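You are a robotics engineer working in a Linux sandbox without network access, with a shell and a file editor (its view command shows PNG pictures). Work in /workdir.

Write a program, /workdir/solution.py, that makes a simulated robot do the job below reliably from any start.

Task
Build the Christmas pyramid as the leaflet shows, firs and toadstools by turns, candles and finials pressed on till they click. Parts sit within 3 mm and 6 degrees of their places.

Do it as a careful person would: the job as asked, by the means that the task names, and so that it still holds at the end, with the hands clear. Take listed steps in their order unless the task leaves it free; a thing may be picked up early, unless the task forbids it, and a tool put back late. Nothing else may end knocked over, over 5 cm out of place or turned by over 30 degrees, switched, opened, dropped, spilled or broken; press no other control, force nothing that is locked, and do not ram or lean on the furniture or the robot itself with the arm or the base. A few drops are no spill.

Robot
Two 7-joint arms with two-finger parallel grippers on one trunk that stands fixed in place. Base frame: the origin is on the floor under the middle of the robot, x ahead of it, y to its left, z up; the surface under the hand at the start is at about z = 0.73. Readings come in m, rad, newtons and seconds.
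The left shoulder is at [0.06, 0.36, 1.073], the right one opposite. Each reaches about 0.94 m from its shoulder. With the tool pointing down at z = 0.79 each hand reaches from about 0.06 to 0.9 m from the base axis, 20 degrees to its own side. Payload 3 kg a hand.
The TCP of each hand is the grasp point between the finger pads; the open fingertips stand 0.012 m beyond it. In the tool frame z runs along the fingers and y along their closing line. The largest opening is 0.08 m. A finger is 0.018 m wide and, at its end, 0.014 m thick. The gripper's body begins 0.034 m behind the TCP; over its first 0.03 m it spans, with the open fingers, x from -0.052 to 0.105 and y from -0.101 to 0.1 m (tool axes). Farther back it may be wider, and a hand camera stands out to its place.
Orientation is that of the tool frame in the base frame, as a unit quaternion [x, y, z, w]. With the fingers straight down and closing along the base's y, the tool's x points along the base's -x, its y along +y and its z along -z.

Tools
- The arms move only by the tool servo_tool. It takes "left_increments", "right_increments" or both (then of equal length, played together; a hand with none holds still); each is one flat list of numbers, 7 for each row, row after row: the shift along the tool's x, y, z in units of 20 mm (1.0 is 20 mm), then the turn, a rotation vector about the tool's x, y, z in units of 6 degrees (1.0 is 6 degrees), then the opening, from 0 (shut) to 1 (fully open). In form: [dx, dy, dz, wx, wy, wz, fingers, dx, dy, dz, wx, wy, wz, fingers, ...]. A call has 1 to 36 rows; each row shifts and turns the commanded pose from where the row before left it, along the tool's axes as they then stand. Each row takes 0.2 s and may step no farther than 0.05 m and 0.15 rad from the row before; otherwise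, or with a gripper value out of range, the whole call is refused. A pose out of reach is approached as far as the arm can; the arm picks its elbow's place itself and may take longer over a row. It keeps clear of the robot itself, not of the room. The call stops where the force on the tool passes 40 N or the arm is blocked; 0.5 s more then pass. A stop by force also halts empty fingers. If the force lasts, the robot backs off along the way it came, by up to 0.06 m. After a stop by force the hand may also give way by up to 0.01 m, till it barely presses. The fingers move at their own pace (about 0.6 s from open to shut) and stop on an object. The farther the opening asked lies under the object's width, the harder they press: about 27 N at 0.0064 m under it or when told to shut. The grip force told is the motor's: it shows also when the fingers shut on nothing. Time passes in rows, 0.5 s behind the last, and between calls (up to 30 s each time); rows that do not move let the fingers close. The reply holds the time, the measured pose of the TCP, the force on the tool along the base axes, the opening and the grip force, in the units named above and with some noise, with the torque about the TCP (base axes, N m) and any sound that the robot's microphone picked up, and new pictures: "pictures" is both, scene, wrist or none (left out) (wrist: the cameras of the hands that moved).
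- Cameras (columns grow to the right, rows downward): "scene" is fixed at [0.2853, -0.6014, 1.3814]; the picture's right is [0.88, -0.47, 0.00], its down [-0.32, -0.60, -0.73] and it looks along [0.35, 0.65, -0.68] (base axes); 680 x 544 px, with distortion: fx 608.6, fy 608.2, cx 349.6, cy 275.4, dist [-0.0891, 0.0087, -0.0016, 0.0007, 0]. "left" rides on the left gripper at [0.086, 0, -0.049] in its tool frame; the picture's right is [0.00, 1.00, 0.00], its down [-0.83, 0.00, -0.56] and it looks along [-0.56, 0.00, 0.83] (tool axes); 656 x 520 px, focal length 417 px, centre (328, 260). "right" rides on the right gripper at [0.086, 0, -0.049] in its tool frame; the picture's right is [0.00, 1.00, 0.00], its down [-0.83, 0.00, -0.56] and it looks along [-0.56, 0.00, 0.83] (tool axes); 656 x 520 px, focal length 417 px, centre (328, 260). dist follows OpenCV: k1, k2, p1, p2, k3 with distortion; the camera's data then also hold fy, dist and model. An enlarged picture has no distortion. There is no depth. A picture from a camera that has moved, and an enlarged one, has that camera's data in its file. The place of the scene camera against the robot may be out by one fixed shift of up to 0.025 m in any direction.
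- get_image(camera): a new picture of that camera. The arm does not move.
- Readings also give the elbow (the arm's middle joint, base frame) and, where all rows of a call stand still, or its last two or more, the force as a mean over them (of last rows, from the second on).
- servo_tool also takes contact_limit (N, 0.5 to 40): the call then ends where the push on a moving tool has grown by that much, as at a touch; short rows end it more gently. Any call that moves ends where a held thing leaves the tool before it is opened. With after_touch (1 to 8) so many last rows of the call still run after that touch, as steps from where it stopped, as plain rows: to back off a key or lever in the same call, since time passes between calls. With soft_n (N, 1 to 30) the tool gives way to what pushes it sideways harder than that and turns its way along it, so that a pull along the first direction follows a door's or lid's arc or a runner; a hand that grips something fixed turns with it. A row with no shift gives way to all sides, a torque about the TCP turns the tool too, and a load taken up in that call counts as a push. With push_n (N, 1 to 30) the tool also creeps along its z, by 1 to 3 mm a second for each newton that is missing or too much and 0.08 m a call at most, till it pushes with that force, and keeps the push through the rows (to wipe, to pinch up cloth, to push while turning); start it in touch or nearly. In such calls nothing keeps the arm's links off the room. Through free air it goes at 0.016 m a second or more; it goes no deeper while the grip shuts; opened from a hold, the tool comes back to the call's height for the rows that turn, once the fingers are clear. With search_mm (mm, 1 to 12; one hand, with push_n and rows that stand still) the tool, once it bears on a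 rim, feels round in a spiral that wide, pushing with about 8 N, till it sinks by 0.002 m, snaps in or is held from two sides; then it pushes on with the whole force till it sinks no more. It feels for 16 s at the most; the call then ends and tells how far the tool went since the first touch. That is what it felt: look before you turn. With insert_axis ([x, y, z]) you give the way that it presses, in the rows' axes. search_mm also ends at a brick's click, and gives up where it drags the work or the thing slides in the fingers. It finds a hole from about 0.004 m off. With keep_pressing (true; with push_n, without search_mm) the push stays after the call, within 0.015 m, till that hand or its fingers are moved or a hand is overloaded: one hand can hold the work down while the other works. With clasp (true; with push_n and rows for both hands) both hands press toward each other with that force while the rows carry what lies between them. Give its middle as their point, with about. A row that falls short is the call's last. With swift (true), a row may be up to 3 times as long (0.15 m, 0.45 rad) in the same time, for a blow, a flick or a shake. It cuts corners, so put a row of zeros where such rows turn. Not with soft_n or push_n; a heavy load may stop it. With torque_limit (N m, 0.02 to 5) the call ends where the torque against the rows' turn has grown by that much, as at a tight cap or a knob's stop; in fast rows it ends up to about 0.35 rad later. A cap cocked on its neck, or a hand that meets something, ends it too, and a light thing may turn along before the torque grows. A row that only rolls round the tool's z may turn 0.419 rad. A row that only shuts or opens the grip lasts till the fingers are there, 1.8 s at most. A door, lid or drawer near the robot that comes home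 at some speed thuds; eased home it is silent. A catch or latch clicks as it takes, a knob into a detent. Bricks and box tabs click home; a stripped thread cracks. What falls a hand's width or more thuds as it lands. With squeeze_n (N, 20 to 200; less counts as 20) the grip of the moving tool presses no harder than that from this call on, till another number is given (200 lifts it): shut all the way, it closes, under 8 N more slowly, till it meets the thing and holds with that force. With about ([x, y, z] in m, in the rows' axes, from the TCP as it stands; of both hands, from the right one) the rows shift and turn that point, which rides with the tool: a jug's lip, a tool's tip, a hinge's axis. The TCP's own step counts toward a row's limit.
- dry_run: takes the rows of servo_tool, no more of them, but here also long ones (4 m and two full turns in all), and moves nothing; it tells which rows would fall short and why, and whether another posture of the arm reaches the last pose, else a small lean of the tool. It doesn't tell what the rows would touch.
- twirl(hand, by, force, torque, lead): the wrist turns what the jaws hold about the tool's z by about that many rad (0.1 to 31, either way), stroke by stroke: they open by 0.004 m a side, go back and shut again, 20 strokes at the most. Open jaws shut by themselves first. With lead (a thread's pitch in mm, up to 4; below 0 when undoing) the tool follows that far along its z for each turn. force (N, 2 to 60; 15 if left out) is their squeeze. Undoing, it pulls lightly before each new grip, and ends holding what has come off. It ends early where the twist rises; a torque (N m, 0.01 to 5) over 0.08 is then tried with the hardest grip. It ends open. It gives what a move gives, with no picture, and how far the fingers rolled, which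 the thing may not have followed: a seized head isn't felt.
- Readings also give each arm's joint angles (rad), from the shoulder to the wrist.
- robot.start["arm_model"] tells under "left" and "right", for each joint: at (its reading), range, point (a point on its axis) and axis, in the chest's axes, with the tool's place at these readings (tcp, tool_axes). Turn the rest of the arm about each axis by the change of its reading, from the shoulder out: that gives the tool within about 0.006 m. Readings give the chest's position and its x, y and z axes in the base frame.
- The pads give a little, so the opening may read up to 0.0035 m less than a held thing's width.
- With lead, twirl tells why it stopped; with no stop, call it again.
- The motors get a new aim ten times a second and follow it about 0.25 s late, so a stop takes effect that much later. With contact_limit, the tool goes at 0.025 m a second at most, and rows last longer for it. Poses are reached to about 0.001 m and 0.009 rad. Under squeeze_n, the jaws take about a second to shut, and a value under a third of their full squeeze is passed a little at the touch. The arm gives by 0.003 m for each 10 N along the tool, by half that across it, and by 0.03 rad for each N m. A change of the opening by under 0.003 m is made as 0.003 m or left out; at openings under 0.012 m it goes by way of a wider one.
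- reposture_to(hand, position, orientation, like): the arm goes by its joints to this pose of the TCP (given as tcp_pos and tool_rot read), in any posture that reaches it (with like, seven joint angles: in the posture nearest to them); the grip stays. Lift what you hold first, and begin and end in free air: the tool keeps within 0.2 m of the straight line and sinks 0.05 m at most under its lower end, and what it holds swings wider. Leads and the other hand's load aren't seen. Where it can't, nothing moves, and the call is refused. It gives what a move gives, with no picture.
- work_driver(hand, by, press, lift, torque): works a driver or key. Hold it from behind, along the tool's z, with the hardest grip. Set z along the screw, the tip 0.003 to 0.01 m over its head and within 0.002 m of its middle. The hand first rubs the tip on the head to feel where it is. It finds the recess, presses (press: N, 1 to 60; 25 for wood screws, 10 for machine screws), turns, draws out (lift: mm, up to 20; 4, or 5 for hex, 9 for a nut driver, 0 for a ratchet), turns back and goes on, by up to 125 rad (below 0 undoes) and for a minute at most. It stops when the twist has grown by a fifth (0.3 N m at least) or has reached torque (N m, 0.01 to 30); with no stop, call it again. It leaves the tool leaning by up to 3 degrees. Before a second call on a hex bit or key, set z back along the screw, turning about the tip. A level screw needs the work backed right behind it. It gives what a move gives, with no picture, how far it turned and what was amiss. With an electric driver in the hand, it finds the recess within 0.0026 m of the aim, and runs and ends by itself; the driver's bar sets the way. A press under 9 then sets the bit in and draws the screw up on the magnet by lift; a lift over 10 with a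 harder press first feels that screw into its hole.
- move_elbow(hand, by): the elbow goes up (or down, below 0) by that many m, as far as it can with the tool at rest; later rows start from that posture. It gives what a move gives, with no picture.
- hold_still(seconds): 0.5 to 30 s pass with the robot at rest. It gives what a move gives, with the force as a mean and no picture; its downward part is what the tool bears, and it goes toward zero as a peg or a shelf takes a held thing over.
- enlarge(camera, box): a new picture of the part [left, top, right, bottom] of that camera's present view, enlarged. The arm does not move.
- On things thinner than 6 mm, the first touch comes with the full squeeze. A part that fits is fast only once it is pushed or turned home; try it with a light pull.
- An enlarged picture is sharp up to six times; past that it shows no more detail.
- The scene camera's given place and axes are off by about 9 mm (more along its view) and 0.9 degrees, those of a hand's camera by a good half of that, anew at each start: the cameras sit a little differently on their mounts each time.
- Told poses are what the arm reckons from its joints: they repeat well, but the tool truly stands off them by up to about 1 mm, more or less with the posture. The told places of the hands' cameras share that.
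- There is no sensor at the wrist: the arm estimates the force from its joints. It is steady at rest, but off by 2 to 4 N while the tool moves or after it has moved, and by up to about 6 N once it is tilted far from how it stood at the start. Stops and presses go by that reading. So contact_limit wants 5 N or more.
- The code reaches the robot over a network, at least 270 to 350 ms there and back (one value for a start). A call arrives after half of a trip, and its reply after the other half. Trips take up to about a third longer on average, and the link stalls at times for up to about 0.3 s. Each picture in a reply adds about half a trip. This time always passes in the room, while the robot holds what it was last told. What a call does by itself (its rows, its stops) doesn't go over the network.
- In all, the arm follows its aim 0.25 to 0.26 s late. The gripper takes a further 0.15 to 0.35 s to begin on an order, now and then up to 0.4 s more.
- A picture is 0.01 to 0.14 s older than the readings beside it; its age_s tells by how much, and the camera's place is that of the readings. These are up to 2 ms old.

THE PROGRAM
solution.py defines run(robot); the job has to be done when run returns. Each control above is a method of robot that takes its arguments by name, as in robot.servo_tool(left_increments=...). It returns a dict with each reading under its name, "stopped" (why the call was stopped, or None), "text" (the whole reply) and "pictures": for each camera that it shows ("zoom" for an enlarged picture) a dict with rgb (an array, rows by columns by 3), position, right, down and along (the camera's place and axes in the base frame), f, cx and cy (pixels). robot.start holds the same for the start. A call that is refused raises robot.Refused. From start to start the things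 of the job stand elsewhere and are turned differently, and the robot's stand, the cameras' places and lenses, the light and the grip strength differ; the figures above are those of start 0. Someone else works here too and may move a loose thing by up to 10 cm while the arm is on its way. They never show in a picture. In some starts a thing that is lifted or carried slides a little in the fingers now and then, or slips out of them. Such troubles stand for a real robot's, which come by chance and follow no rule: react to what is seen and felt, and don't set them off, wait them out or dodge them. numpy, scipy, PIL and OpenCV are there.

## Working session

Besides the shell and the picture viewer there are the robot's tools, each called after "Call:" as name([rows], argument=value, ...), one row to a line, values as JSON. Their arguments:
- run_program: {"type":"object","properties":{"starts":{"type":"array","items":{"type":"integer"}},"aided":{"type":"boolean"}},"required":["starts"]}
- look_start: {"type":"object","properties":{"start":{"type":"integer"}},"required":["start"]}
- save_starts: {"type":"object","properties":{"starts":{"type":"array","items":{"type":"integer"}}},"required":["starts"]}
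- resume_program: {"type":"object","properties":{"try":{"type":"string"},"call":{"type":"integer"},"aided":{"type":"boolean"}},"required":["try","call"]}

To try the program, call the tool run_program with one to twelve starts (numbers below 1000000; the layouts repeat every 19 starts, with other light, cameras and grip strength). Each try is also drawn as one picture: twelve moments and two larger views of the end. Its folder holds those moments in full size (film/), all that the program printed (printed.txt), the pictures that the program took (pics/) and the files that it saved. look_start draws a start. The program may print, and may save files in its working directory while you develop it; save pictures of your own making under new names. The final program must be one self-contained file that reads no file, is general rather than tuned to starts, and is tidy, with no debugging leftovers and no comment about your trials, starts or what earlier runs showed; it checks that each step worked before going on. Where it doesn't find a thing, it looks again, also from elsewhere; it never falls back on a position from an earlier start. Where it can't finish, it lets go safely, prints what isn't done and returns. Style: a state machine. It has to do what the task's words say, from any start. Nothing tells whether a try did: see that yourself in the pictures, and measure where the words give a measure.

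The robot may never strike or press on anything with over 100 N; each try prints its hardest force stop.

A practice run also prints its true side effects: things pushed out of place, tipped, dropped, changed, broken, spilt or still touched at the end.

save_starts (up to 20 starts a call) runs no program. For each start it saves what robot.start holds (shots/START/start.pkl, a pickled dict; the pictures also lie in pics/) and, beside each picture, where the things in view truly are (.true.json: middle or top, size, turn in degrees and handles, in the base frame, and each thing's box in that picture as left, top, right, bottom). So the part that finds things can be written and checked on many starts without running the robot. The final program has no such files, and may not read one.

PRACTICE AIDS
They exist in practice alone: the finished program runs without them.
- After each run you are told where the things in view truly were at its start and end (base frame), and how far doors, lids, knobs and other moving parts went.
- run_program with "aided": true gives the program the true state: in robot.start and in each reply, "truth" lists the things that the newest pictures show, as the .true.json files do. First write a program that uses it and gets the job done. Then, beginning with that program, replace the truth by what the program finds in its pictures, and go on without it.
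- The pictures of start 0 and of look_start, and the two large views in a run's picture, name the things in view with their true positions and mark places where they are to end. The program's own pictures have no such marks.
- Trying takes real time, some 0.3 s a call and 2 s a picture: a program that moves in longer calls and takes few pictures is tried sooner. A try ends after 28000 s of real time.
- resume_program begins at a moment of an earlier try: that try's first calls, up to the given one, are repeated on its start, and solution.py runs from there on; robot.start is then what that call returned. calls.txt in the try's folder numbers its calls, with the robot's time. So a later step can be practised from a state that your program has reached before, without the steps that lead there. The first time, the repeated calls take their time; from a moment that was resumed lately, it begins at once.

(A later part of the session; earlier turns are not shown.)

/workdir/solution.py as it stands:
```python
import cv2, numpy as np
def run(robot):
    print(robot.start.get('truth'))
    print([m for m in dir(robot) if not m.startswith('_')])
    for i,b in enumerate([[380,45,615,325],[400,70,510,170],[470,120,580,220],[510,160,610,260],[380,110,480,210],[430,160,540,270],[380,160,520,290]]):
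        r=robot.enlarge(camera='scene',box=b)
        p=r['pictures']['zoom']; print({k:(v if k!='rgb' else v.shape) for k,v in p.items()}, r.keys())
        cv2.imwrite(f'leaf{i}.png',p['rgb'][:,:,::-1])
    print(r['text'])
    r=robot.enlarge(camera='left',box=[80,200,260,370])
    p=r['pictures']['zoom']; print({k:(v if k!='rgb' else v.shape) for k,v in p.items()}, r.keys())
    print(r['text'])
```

```bash
cd /workdir; cat > dev/base.py <<'E'
import cv2, numpy as np, pickle
from scipy.spatial.transform import Rotation as Rot
def unit(v):
    v=np.asarray(v,float); return v/np.linalg.norm(v)
def toolR(az,tilt,up=True):
    """az: heading of the fingers (deg); tilt from vertical; up: camera on the far/upper side"""
    a,t=np.radians([az,tilt]); h=np.array([np.cos(a),np.sin(a),0]); Z=np.array([0,0,1.])
    z=np.sin(t)*h-np.cos(t)*Z; x=np.cos(t)*h+np.sin(t)*Z
    if not up: x=-x
    return np.column_stack([x,np.cross(z,x),z])
class Dev:
    def __init__(s,robot):
        s.r=robot; s.st=dict(robot.start); s.n=0; s.g={h:min(1,s.st[h+'_opening']/0.08) for h in('left','right')}; s.log=[]
    def upd(s,r):
        s.st.update(r); return r
    def pose(s,h): return np.array(s.st[h+'_tcp_pos']),Rot.from_quat(s.st[h+'_tool_rot']).as_matrix()
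    def rows(s,h,p,R,v=0.04,w=0.12,g=None,frm=None):
        p0,R0=frm or s.pose(h); p=np.array(p,float)
        if g is not None: s.g[h]=g
        rv=Rot.from_matrix(R0.T@R).as_rotvec()
        n=int(max(1,np.ceil(np.linalg.norm(p-p0)/v),np.ceil(np.linalg.norm(rv)/w)))
        out=[]
        for i in range(n):
            Ri=R0@Rot.from_rotvec(rv*i/n).as_matrix()
            out.append([*(Ri.T@(p-p0)/n/0.02),*(rv/n/np.radians(6)),s.g[h]])
        return out
    def send(s,h,rows,**k):
        for i in range(0,len(rows),36):
            r=s.upd(s.r.servo_tool(**{h+'_increments':[float(x) for row in rows[i:i+36] for x in row]},**k))
            if r['stopped']: print('STOPPED',r['stopped']); break
        return r
    def go(s,h,p,R=None,v=0.04,w=0.12,g=None,quiet=False,**k):
        if R is None: R=s.pose(h)[1]
        r=s.send(h,s.rows(h,p,R,v,w,g),**k)
        p1,R1=s.pose(h)
        if not quiet: print('go',h,np.round(p,4),'err mm',np.round((p1-p)*1e3,1),'deg %.2f'%np.degrees(Rot.from_matrix(R1.T@R).magnitude()),'q',s.st[h+'_joint angles'],'F',s.st[h+'_force'],'t',s.st['t'])
        return r
    def grip(s,h,g,**k):
        s.g[h]=g; r=s.send(h,[[0,0,0,0,0,0,g]],**k); print('grip',s.st[h+'_opening'],s.st[h+'_grasp_force']); return r
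    def shot(s,cam,name,box=None):
        r=s.r.get_image(camera=cam) if box is None else s.r.enlarge(camera=cam,box=[int(b) for b in box])
        p=dict(r['pictures'][cam if box is None else 'zoom']); p['state']={k:v for k,v in s.st.items() if k not in('pictures','text','truth','arm_model')}; p['truth']=r.get('truth'); p['cam']=cam
        pickle.dump(p,open(name+'.pkl','wb')); cv2.imwrite(name+'.png',p['rgb'][:,:,::-1]); return p
    def campose(s,h):
        p,R=s.pose(h); return p+R@[0.086,0,-0.049],R@np.array([[0,-.8265,-.563],[1,0,0],[0,-.563,.8265]])
    def zoom(s,h,name,X,half,cam=None):
        c,C=s.campose(h); d=C.T@(np.array(X)-c); u=416.9*d[:2]/d[2]+[328,260]; r=max(416.9*half/d[2],44)
        u=np.clip(u,[r*1.26,r],[656-r*1.26,520-r])
        return s.shot(h,name,[u[0]-r*1.26,u[1]-r,u[0]+r*1.26,u[1]+r])
    def look(s,h,X,dist,az,tilt,up=False):
        R=toolR(az,tilt,up); al=R@[-.563,0,.8265]; c=np.array(X)-al*dist
        return s.go(h,c-R@[0.086,0,-0.049],R)
E
cat > dev/e1.py <<'E'
def run(robot):
    d=Dev(robot)
    r=d.go('left',[0.45,0.30,1.05],toolR(0,0,False)); print(r['text'])
    # right camera looks at the left gripper from several sides
    d.go('right',[0.40,-0.20,1.05],toolR(45,30,False))
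    d.go('right',[0.40,-0.10,1.08],toolR(85,56,False))
    d.go('left',[0.45,0.22,1.00],toolR(0,0,False))
    d.shot('right','g0')
    d.zoom('right','g0z',[0.43,0.22,1.05],0.09)
    d.go('left',[0.45,0.22,1.00],toolR(-90,0,False))
    d.zoom('right','g1z',[0.45,0.22,1.05],0.09)
    d.zoom('right','g1zz',[0.45,0.22,1.01],0.04)
    d.grip('left',0.25)
    d.zoom('right','g2zz',[0.45,0.22,1.01],0.04)
    d.shot('left','f25')
    d.go('left',[0.45,0.22,1.00],toolR(-135,0,False))
    d.zoom('right','g3z',[0.45,0.22,1.05],0.09)
    d.go('left',[0.45,0.22,1.00],toolR(0,0,False))
    d.go('left',[0.45,0.22,1.00],toolR(90,0,False))
    d.zoom('right','g4z',[0.45,0.22,1.05],0.09)
    d.shot('right','g4')
    r=robot.dry_run(left_increments=[-30,0,0,0,0,0,1]); print(r)
E
cat dev/base.py dev/e1.py > solution.py
```

```text
(no output)
```

Call:
run_program(starts=[0], aided=true)

```text
start 0: the program ran to its end; ended at 30 s after 19 calls; force stops 0; side effects: none; picture: runs/004_start0/film.png
truly, at the start (base frame, m): pyramid foot middle [0.605, 0.054, 0.752], turned 105.0 degrees; pyramid turntable middle [0.72, 0.29, 0.829], turned -90.0 degrees; little fir middle [0.626, 0.451, 0.758], turned 28.0 degrees; toadstool middle [0.62, 0.285, 0.761], turned -90.0 degrees; little fir middle [0.62, 0.335, 0.768], turned -90.0 degrees; toadstool middle [0.62, 0.235, 0.761], turned -90.0 degrees; cross beam middle [0.535, 0.275, 0.754], turned -80.0 degrees; turned pillar middle [0.61, -0.115, 0.814], turned -90.0 degrees; turned pillar middle [0.545, -0.115, 0.814], turned -90.0 degrees; vane wheel middle [0.703, -0.225, 0.774], turned -90.0 degrees; red finial middle [0.53, -0.206, 0.749], turned 11.0 degrees; red finial middle [0.557, -0.348,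 0.739], turned 114.0 degrees; pyramid candle middle [0.591, -0.17, 0.775], turned -90.0 degrees; pyramid candle middle [0.591, -0.214, 0.775], turned -90.0 degrees; pyramid candle middle [0.591, -0.258, 0.775], turned -90.0 degrees; pyramid candle middle [0.591, -0.302, 0.775], turned -90.0 degrees
truly, at the end (base frame, m): pyramid foot middle [0.605, 0.054, 0.752], turned 105.0 degrees; pyramid turntable middle [0.72, 0.29, 0.829], turned -90.0 degrees; little fir middle [0.626, 0.451, 0.758], turned 28.0 degrees; toadstool middle [0.62, 0.285, 0.761], turned -90.0 degrees; little fir middle [0.62, 0.335, 0.768], turned -90.0 degrees; toadstool middle [0.62, 0.235, 0.761], turned -90.0 degrees; cross beam middle [0.535, 0.275, 0.754], turned -80.0 degrees; turned pillar middle [0.61, -0.115, 0.814], turned -90.0 degrees; turned pillar middle [0.545, -0.115, 0.814], turned -90.0 degrees; vane wheel middle [0.703, -0.225, 0.774], turned -90.0 degrees; red finial middle [0.53, -0.206, 0.749], turned 11.0 degrees; red finial middle [0.557, -0.348, 0.739], turned 114.0 degrees; pyramid candle middle [0.591, -0.17, 0.775], turned -90.0 degrees; pyramid candle middle [0.591, -0.214, 0.775], turned -90.0 degrees; pyramid candle middle [0.591, -0.258, 0.775], turned -90.0 degrees; pyramid candle middle [0.591, -0.302, 0.775], turned -90.0 degrees
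 0. ] deg 0.20 q [-0.051, -0.328, 0.398, 2.595, 0.164, 0.859, 1.787] F [1.3, 1.0, -1.3] t 28.1
{'stopped': None, 'text': 'every row is in reach', 'every row is in reach': '', 'truth': [{'name': 'pyramid foot', 'centre': [0.605, 0.054, 0.752], 'size': [0.192, 0.192, 0.044], 'yaw': 105.0, 'tilt': 0, 'foot_top_z': [0.73, 0.774]}, {'name': 'pyramid turntable', 'centre': [0.72, 0.29, 0.829], 'size': [0.108, 0.108, 0.178], 'yaw': -90.0, 'tilt': 0, 'foot_top_z': [0.74, 0.918]}, {'name': 'little fir', 'centre': [0.626, 0.451, 0.758], 'size': [0.024, 0.024, 0.056], 'yaw': 28.0, 'tilt': 0, 'foot_top_z': [0.73, 0.786]}, {'name': 'toadstool', 'centre': [0.62, 0.285, 0.761], 'size': [0.027, 0.027, 0.043], 'yaw': -90.0, 'tilt': 0, 'foot_top_z': [0.74, 0.783]}, {'name': 'little fir', 'centre': [0.62, 0.335, 0.768], 'size': [0.024, 0.024, 0.056], 'yaw': -90.0, 'tilt': 0, 'foot_top_z': [0.74, 0.796]}, {'name': 'toadstool', 'centre': [0.62, 0.235, 0.761], 'size': [0.027, 0.027, 0.043], 'yaw': -90.0, 'tilt': 0, 'foot_top_z': [0.74, 0.783]}, {'name': 'cross beam', 'centre': [0.535, 0.275, 0.754], 'size': [0.172, 0.026, 0.012], 'yaw': -80.0, 'tilt': 0, 'foot_top_z': [0.748, 0.76]}, {'name': 'turned pillar', 'centre': [0.61, -0.115, 0.814], 'size': [0.019, 0.019, 0.147], 'yaw': -90.0, 'tilt': 0, 'foot_top_z': [0.741, 0.888]}, {'name': 'turned pillar', 'centre': [0.545, -0.115, 0.814], 'size': [0.019, 0.019, 0.147], 'yaw': -90.0, 'tilt': 0, 'foot_top_z': [0.741, 0.888]}, {'name': 'vane wheel', 'centre': [0.703, -0.225, 0.774], 'size': [0.168, 0.168, 0.049], 'yaw': -90.0, 'tilt': 0, 'foot_top_z': [0.75, 0.799]}, {'name': 'red finial', 'centre': [0.53, -0.206, 0.749], 'size': [0.019, 0.019, 0.023], 'yaw': 11.0, 'tilt': 90, 'foot_top_z': [0.74, 0.759]}, {'name': 'red finial', 'centre': [0.557, -0.348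, 0.739], 'size': [0.019, 0.019, 0.023], 'yaw': 114.0, 'tilt': 104, 'foot_top_z': [0.726, 0.753]}, {'name': 'pyramid candle', 'centre': [0.591, -0.17, 0.775], 'size': [0.014, 0.014, 0.07], 'yaw': -90.0, 'tilt': 0, 'foot_top_z': [0.74, 0.81]}, {'name': 'pyramid candle', 'centre': [0.591, -0.214, 0.775], 'size': [0.014, 0.014, 0.07], 'yaw': -90.0, 'tilt': 0, 'foot_top_z': [0.74, 0.81]}, {'name': 'pyramid candle', 'centre': [0.591, -0.258, 0.775], 'size': [0.014, 0.014, 0.07], 'yaw': -90.0, 'tilt': 0, 'foot_top_z': [0.74, 0.81]}, {'name': 'pyramid candle', 'centre': [0.591, -0.302, 0.775], 'size': [0.014, 0.014, 0.07], 'yaw': -90.0, 'tilt': 0, 'foot_top_z': [0.74, 0.81]}], 'pictures': {}}
```

```bash
cd /workdir; cut -c1-220 runs/004_start0/printed.txt; cat > dev/tile.py <<'E'
import sys,cv2,numpy as np
# tile.py ncols scale files...
n=int(sys.argv[1]); sc=float(sys.argv[2]); ims=[]
for f in sys.argv[3:]:
    im=cv2.imread(f); im=cv2.resize(im,(int(656*sc),int(520*sc)),interpolation=cv2.INTER_AREA)
    cv2.putText(im,f.split('/')[-1][:-4],(4,16),0,0.55,(0,255,255),1); ims.append(im)
while len(ims)%n: ims.append(ims[0]*0)
cv2.imwrite('/workdir/view/a.png',np.vstack([np.hstack(ims[i:i+n]) for i in range(0,len(ims),n)]))
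E
cd runs/004_start0; python3 ../../dev/tile.py 3 1 g0z.png g1z.png g1zz.png g2zz.png g3z.png g4z.png
```

```text
go left [0.45 0.3  1.05] err mm [-0.3  0.6  0.8] deg 0.26 q [0.11, -0.449, 0.038, 2.585, 0.023, 1.002, 0.131] F [1.3, -0.3, -0.3] t 1.3
t: 1.3
left_tcp_pos: [0.4497, 0.3006, 1.0508]
left_tool_rot: [0.0, 1.0, -0.002, 0.001]
left_force: [1.3, -0.3, -0.3]
left_ft_torque: [-0.01, -0.17, 0.02]
left_opening: 0.0799
left_grasp_force: 0.1
left_joint angles: [0.11, -0.449, 0.038, 2.585, 0.023, 1.002, 0.131]
left_elbow: [-0.0029, 0.3641, 1.393]
right_tcp_pos: [0.4841, -0.2399, 1.0662]
right_tool_rot: [0.0, 1.0, 0.001, 0.0]
right_force: [0.4, -1.2, -1.5]
right_ft_torque: [0.04, 0.02, 0.01]
right_opening: 0.0799
right_grasp_force: 0.0
right_joint angles: [0.127, -0.318, 0.141, 2.423, 0.052, 1.033, 0.234]
right_elbow: [0.0379, -0.351, 1.3989]
left joints allow a turn about the tool's z of: [4.712, -2.793]
chest position: [0.0002, -0.0002, 1.0728]
chest axes: [[1.0, 0.0, -0.0001], [0.0, 1.0, 0.0001], [0.0001, -0.0001, 1.0]]
go right [ 0.4  -0.2   1.05] err mm [-0.5 -0.1 -0.2] deg 0.22 q [0.51, -0.744, -0.108, 2.971, 0.262, 0.433, -0.585] F [0.7, -0.6, -1.8] t 3.9
go right [ 0.4  -0.1   1.08] err mm [0.5 0.1 0.1] deg 0.37 q [1.377, -0.84, -0.895, 2.829, 0.513, 0.342, -1.447] F [-2.2, -1.1, -4.8] t 6.1
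go left [0.45 0.22 1.  ] err mm [-0.1  0.1 -0.9] deg 0.11 q [0.182, -0.305, 0.166, 2.599, 0.063, 0.846, 0.298] F [0.5, 0.7, -0.4] t 7.5
go left [0.45 0.22 1.  ] err mm [0.3 0.6 0.9] deg 0.20 q [0.393, -0.305, -0.051, 2.595, -0.021, 0.853, -1.215] F [1.4, 0.2, -0.7] t 12.3
grip 0.0201 0.0
go left [0.45 0.22 1.  ] err mm [ 0.  -0.4  0. ] deg 0.53 q [0.503, -0.309, -0.159, 2.599, -0.056, 0.846, -1.974] F [1.5, 0.0, -1.3] t 18.8
go left [0.45 0.22 1.  ] err mm [ 0.4 -0.5 -0.1] deg 0.46 q [0.173, -0.307, 0.175, 2.597, 0.07, 0.848, 0.3] F [1.1, 0.3, 1.7] t 24.4
go left [0.45 0.22 1.  ] err mm [ 0.  -0.1  0. ] deg 0.20 q [-0.051, -0.328, 0.398, 2.595, 0.164, 0.859, 1.787] F [1.3, 1.0, -1.3] t 28.1
{'stopped': None, 'text': 'every row is in reach', 'every row is in reach': '', 'truth': [{'name': 'pyramid foot', 'centre': [0.605, 0.054, 0.752], 'size': [0.192, 0.192, 0.044], 'yaw': 105.0, 'tilt': 0, 'foot_top_z': [0
```

View /workdir/view/a.png

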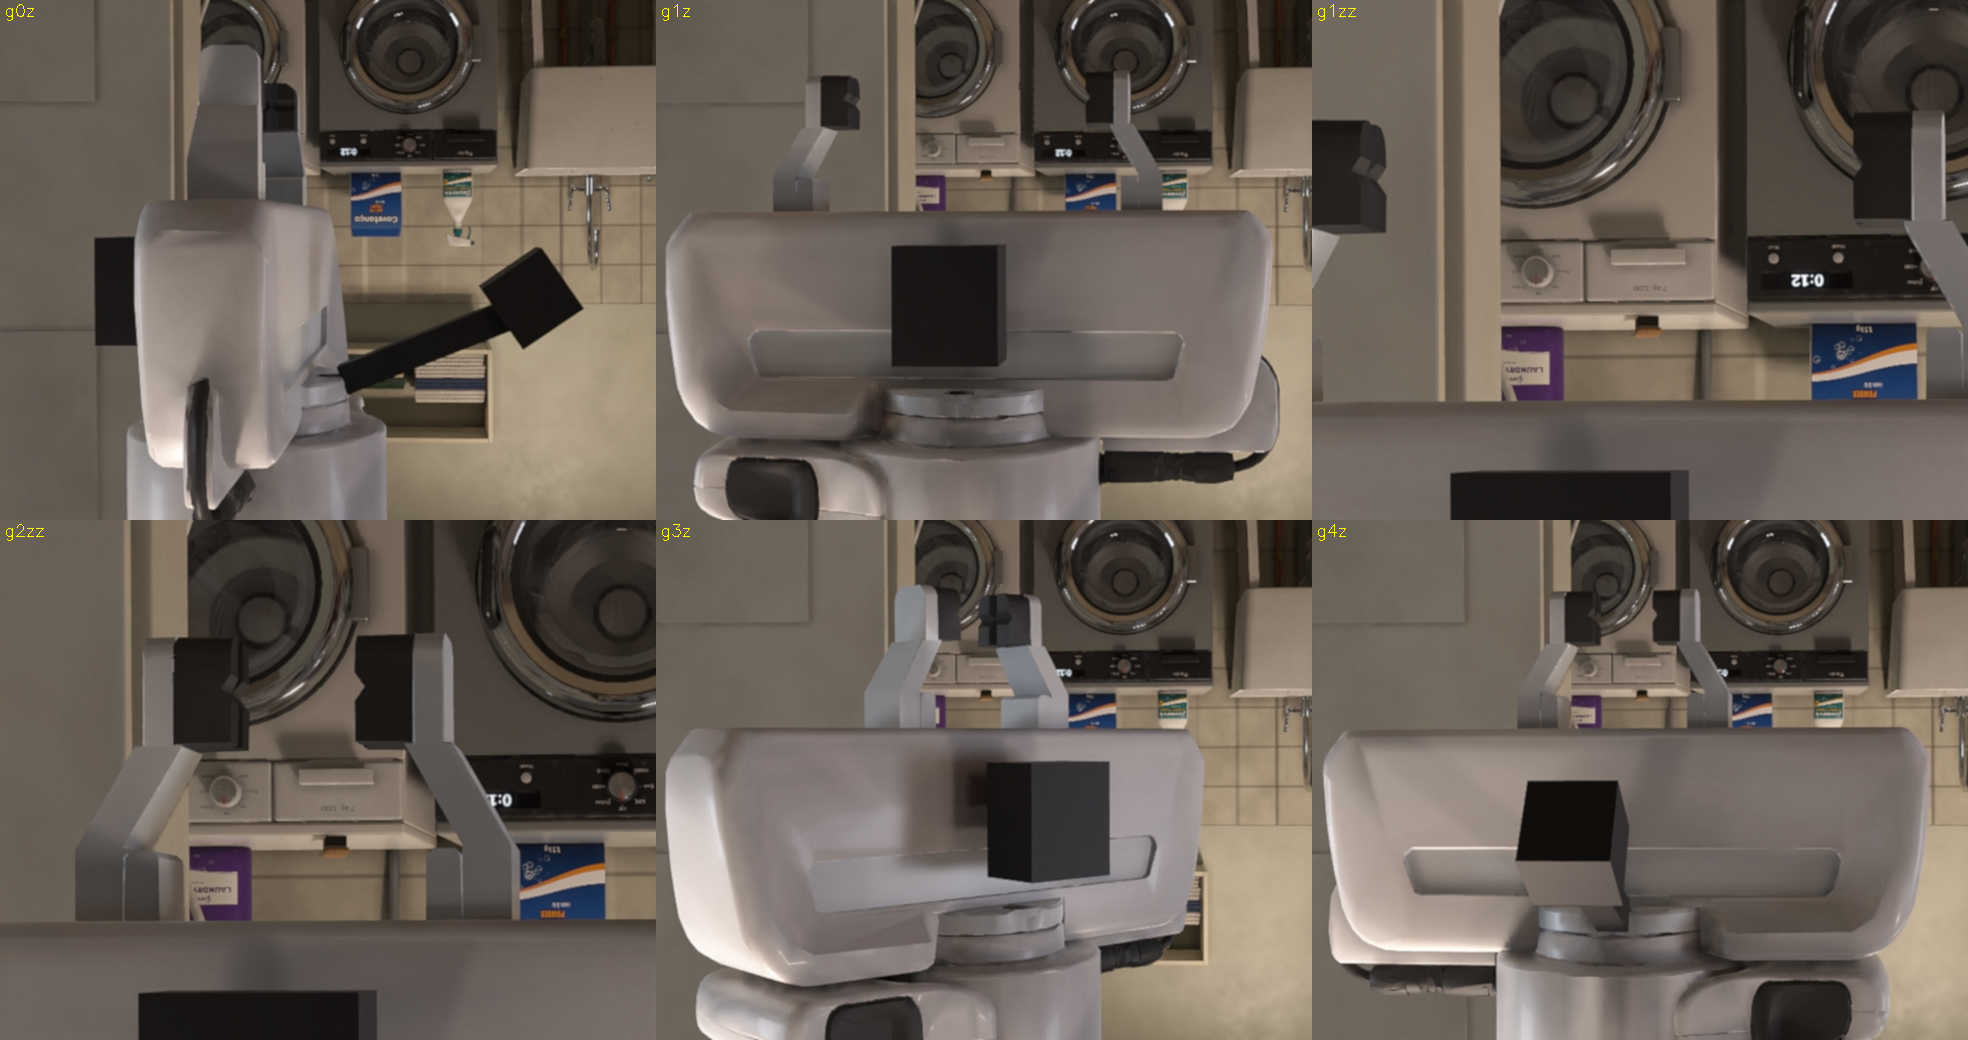

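```bash
cd /workdir; cat > dev/e2.py <<'E'
def run(robot):
    d=Dev(robot)
    T={}
    for t in robot.start['truth']: T.setdefault(t['name'],[]).append(np.array(t['centre']))
    F=T['pyramid foot'][0]; TT=T['pyramid turntable'][0]; V=T['vane wheel'][0]; B=T['cross beam'][0]
    d.go('right',[0.45,-0.35,1.05])
    k=0
    for az,tilt,dist in [(0,0,0.36),(-60,0,0.36),(-40,20,0.33),(30,10,0.36),(0,-20,0.33)]:
        d.look('left',F,dist,az,tilt); d.shot('left',f'L{k}'); d.zoom('left',f'Lz{k}',F,0.1)
        if k in(0,4):
            d.zoom('left',f'Lc{k}',F+[0,0,0.01],0.02); d.zoom('left',f'Ld{k}',F+[-0.03,0.06,0.01],0.045)
        k+=1
    d.go('left',[0.55,0.35,1.05],toolR(0,0,False))
    d.shot('left',f'L{k}'); k+=1
    d.zoom('left','tt_top',TT-[0,0,0.06],0.06); d.zoom('left','beam_top',B,0.075)
    d.go('left',[0.45,0.35,1.0],toolR(0,56,False))
    d.go('left',[0.50,0.40,0.83],toolR(0,56,False))
    d.shot('left','Ls0'); d.zoom('left','tt_side',TT,0.1); d.zoom('left','tt_side_low',TT-[0,0,0.06],0.045); d.zoom('left','tt_side_top',TT+[0,0,0.06],0.04)
    for i,X in enumerate(T['little fir']): d.zoom('left',f'fir{i}',X,0.035)
    for i,X in enumerate(T['toadstool']): d.zoom('left',f'toad{i}',X,0.035)
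    d.zoom('left','beam_side',B,0.075)
    d.go('left',[0.50,0.15,0.83],toolR(0,56,False))
    d.shot('left','Ls1'); d.zoom('left','foot_side',F,0.085);d.zoom('left','foot_side2',F+[-0.03,0.06,0.005],0.035);d.zoom('left','foot_side3',F+[0,0,0.005],0.025)
    d.go('left',[0.45,0.4,1.0],toolR(0,20,False))
    k=0
    for az,tilt,dist in [(0,0,0.36),(60,0,0.36),(40,20,0.33),(-30,10,0.36),(0,-20,0.33)]:
        d.look('right',V,dist,az,tilt); d.shot('right',f'R{k}')
        if k in(0,4): d.zoom('right',f'Rz{k}',V,0.09)
        k+=1
    d.go('right',[0.50,-0.2,0.93],toolR(0,10,False))
    for i,X in enumerate(T['red finial']): d.zoom('right',f'fin{i}',X,0.02)
    d.go('right',[0.45,-0.2,1.0],toolR(0,56,False))
    d.go('right',[0.48,-0.15,0.84],toolR(0,56,False))
    d.shot('right','Rs0')
    P=T['turned pillar'][1]
    d.zoom('right','pil',P,0.08); d.zoom('right','pil_top',P+[0,0,0.05],0.03); d.zoom('right','pil_low',P-[0,0,0.05],0.03)
    d.zoom('right','cand',T['pyramid candle'][1],0.04); d.zoom('right','vane_side',V,0.035)
    d.go('right',[0.48,-0.37,0.82],toolR(20,56,False))
    d.shot('right','Rs1'); d.zoom('right','vane_side2',V,0.07)
    for i,X in enumerate(T['red finial']): d.zoom('right',f'fins{i}',X,0.02)
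E
cat dev/base.py dev/e2.py > solution.py
```

```text
(no output)
```

Call:
run_program(starts=[12], aided=true)

```text
start 12: the program ran to its end; ended at 76 s after 69 calls; force stops 0; side effects: none; picture: runs/005_start12/film.png
truly, at the start (base frame, m): pyramid foot middle [0.723, 0.121, 0.752], turned -87.0 degrees; pyramid turntable middle [0.82, 0.405, 0.829], turned 95.0 degrees; little fir middle [0.746, 0.499, 0.758], turned 177.0 degrees; toadstool middle [0.72, 0.293, 0.761], turned -176.0 degrees; little fir middle [0.67, 0.385, 0.768], turned -90.0 degrees; toadstool middle [0.789, 0.254, 0.761], turned 157.0 degrees; cross beam middle [0.608, 0.375, 0.754], turned 93.0 degrees; turned pillar middle [0.656, -0.058, 0.814], turned -92.0 degrees; turned pillar middle [0.591, -0.056, 0.814], turned -92.0 degrees; vane wheel middle [0.746, -0.171, 0.774], turned -92.0 degrees; red finial middle [0.597, -0.106, 0.749], turned -88.0 degrees; red finial middle [0.578, -0.322, 0.739], turned -40.0 degrees; pyramid candle middle [0.636, -0.113, 0.775], turned -92.0 degrees; pyramid candle middle [0.635, -0.157, 0.775], turned -92.0 degrees; pyramid candle middle [0.634, -0.201, 0.775], turned -92.0 degrees; pyramid candle middle [0.632, -0.245, 0.775], turned -92.0 degrees
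truly, at the end (base frame, m): pyramid foot middle [0.723, 0.121, 0.752], turned -87.0 degrees; pyramid turntable middle [0.82, 0.405, 0.829], turned 95.0 degrees; little fir middle [0.746, 0.499, 0.758], turned 177.0 degrees; toadstool middle [0.72, 0.293, 0.761], turned -176.0 degrees; little fir middle [0.67, 0.385, 0.768], turned -90.0 degrees; toadstool middle [0.789, 0.254, 0.761], turned 157.0 degrees; cross beam middle [0.608, 0.375, 0.754], turned 93.0 degrees; turned pillar middle [0.656, -0.058, 0.814], turned -92.0 degrees; turned pillar middle [0.591, -0.056, 0.814], turned -92.0 degrees; vane wheel middle [0.746, -0.171, 0.774], turned -92.0 degrees; red finial middle [0.597, -0.106, 0.749], turned -88.0 degrees; red finial middle [0.578, -0.322, 0.739], turned -40.0 degrees; pyramid candle middle [0.636, -0.113, 0.775], turned -92.0 degrees; pyramid candle middle [0.635, -0.157, 0.775], turned -92.0 degrees; pyramid candle middle [0.634, -0.201, 0.775], turned -92.0 degrees; pyramid candle middle [0.632, -0.245, 0.775], turned -92.0 degrees
.42 q [-0.005, 0.29, 0.246, 1.881, -0.075, 0.979, -0.771] F [-0.4, 0.2, -0.1] t 8.2
go left [0.5925 0.2305 0.9281] err mm [0.6 0.9 1. ] deg 0.28 q [-0.079, 0.138, 0.323, 2.419, 0.372, 0.297, -0.803] F [-0.4, 1.7, 1.4] t 11.4
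go left [0.5861 0.042  0.9765] err mm [-0.8 -0.3 -0.4] deg 0.22 q [0.473, 0.269, 0.11, 1.991, -0.257, 0.822, 1.271] F [0.5, 1.9, -1.0] t 15.5
go left [0.7058 0.121  0.9964] err mm [ 0.7 -0.7 -0.1] deg 0.40 q [0.211, 0.777, 0.183, 1.072, -0.003, 1.623, 0.361] F [0.3, 1.9, -0.9] t 19.1
go left [0.55 0.35 1.05] err mm [0.7 0.7 0.7] deg 0.58 q [-0.038, -0.143, 0.054, 2.286, 0.01, 1.004, 0.002] F [-1.0, 0.4, 0.1] t 23.7
go left [0.45 0.35 1.  ] err mm [-0.2  0.   0. ] deg 0.48 q [-0.749, -0.857, 1.134, 2.913, 2.429, 0.403, -1.737] F [1.4, 1.0, 0.9] t 29.8
go left [0.5  0.4  0.83] err mm [ -9.3 -10.8  34.3] deg 0.05 q [-1.456, -1.0, 1.813, 2.801, 2.859, 0.85, -1.909] F [0.5, 0.7, 0.8] t 31.9
go left [0.5  0.15 0.83] err mm [ -8.9 235.   34.4] deg 0.17 q [-1.422, -1.073, 1.833, 2.803, 2.864, 0.859, -1.827] F [-0.6, 1.0, 1.8] t 38.0
go left [0.45 0.4  1.  ] err mm [-0.2  1.   0.2] deg 0.25 q [-1.103, -0.949, 1.066, 2.794, 1.201, 0.915, -0.927] F [0.5, -0.1, -1.7] t 42.4
go right [ 0.6293 -0.171   1.0225] err mm [ 0.2 -0.1 -0.3] deg 0.16 q [0.237, 0.202, 0.089, 1.936, -0.023, 1.005, 0.335] F [-0.2, -0.7, 0.2] t 44.7
go right [ 0.6877 -0.272   1.0225] err mm [-0.4  0.   0.4] deg 0.41 q [0.03, 0.3, 0.12, 1.796, -0.04, 1.047, -0.89] F [-0.2, -0.5, 0.3] t 48.5
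go right [ 0.6155 -0.2805  0.9501] err mm [ 0.5  0.7 -0.6] deg 0.55 q [-0.042, 0.122, 0.183, 2.358, 0.433, 0.391, -0.934] F [0.3, 0.0, 0.4] t 50.9
go right [ 0.6091 -0.092   0.9985] err mm [-0.  -0.2 -0.7] deg 0.22 q [0.407, 0.222, 0.082, 2.002, -0.227, 0.84, 1.157] F [0.1, 0.6, 0.4] t 54.6
go right [ 0.7288 -0.171   1.0184] err mm [ 0.7 -0.3 -0.3] deg 0.27 q [0.176, 0.834, 0.136, 0.909, -0.003, 1.742, 0.281] F [0.4, 1.2, 1.4] t 57.5
go right [ 0.5  -0.2   0.93] err mm [-0.4  1.2  0.9] deg 0.27 q [0.188, -0.058, 0.166, 2.608, -0.113, 0.426, 0.457] F [0.1, 0.4, 0.3] t 61.0
go right [ 0.45 -0.2   1.  ] err mm [ 0.2 -0.2 -0.3] deg 0.26 q [-0.648, -1.054, 1.541, 2.754, 2.244, 0.22, -1.021] F [-0.4, 2.1, 0.6] t 66.9
go right [ 0.48 -0.15  0.84] err mm [-0.1  0.1  0.3] deg 0.33 q [-0.932, -1.4, 2.028, 2.464, 2.686, 0.291, -0.99] F [-0.8, 0.9, 0.9] t 68.8
go right [ 0.48 -0.37  0.82] err mm [  0.4 135.6  13.5] deg 12.37 q [-0.812, -1.724, 2.124, 2.71, 2.859, 0.752, -0.927] F [-0.7, 0.8, 1.8] t 73.3
```

```bash
cd /workdir/runs/005*; python3 ../../dev/tile.py 3 1 tt_side.png tt_side_low.png tt_top.png foot_side.png foot_side2.png foot_side3.png Lz4.png Lc4.png Ld4.png
```

```text
(no output)
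```

View /workdir/view/a.png

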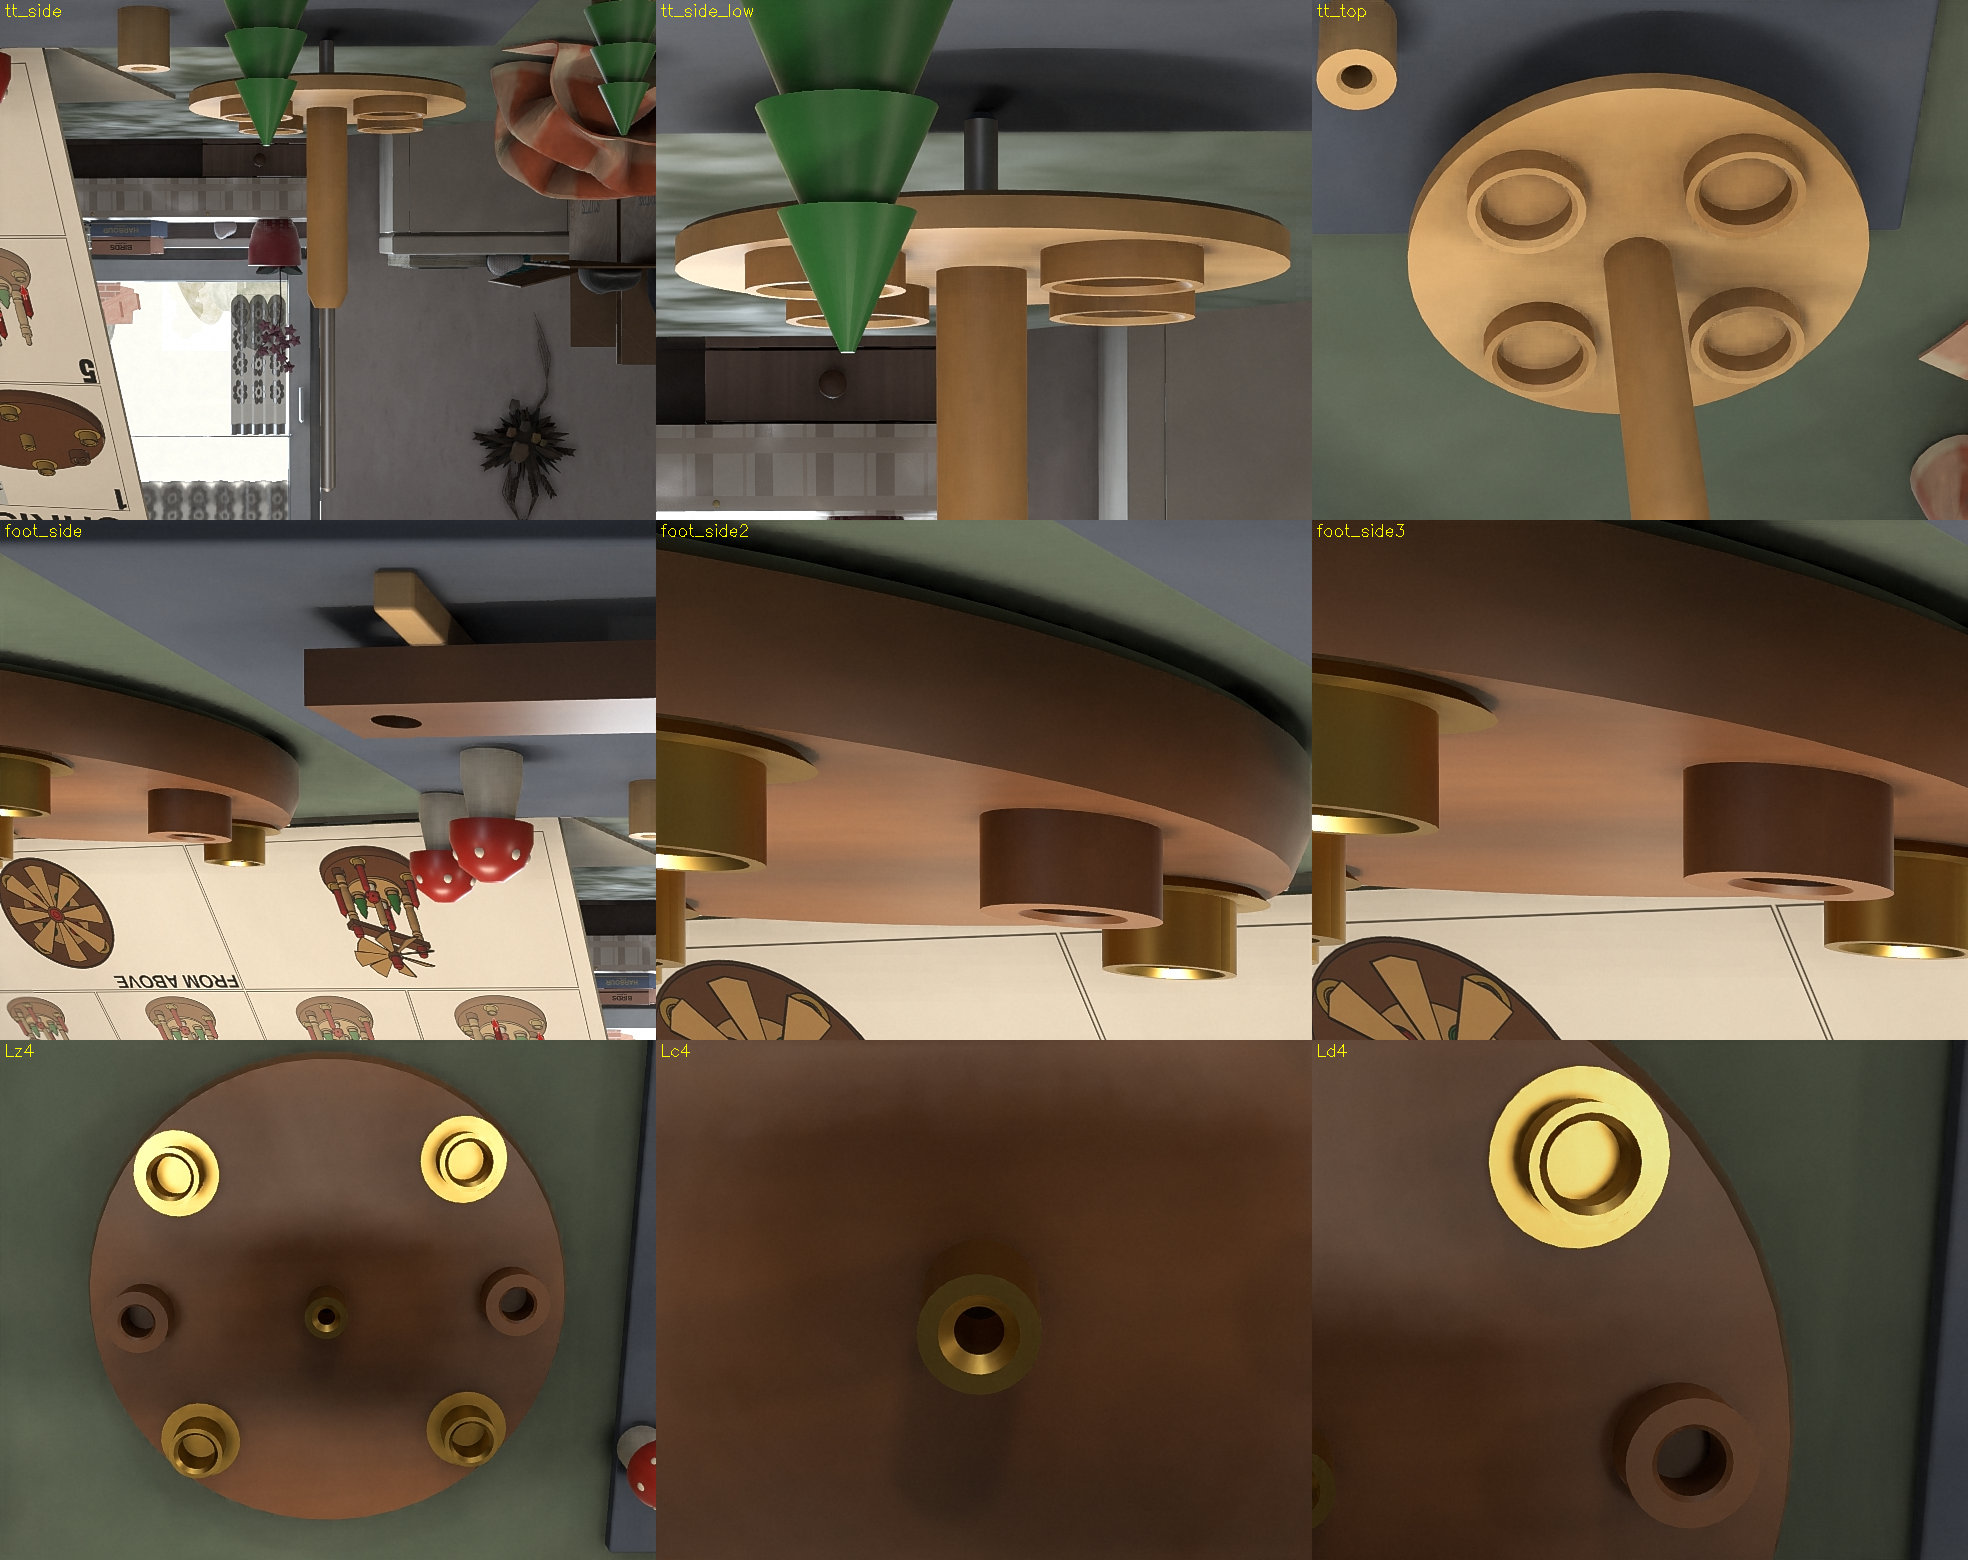

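```bash
cd /workdir/runs/005*; python3 ../../dev/tile.py 3 1 fir1.png toad0.png fin0.png pil.png pil_top.png cand.png vane_side.png Rz4.png fin1.png
```

```text
(no output)
```

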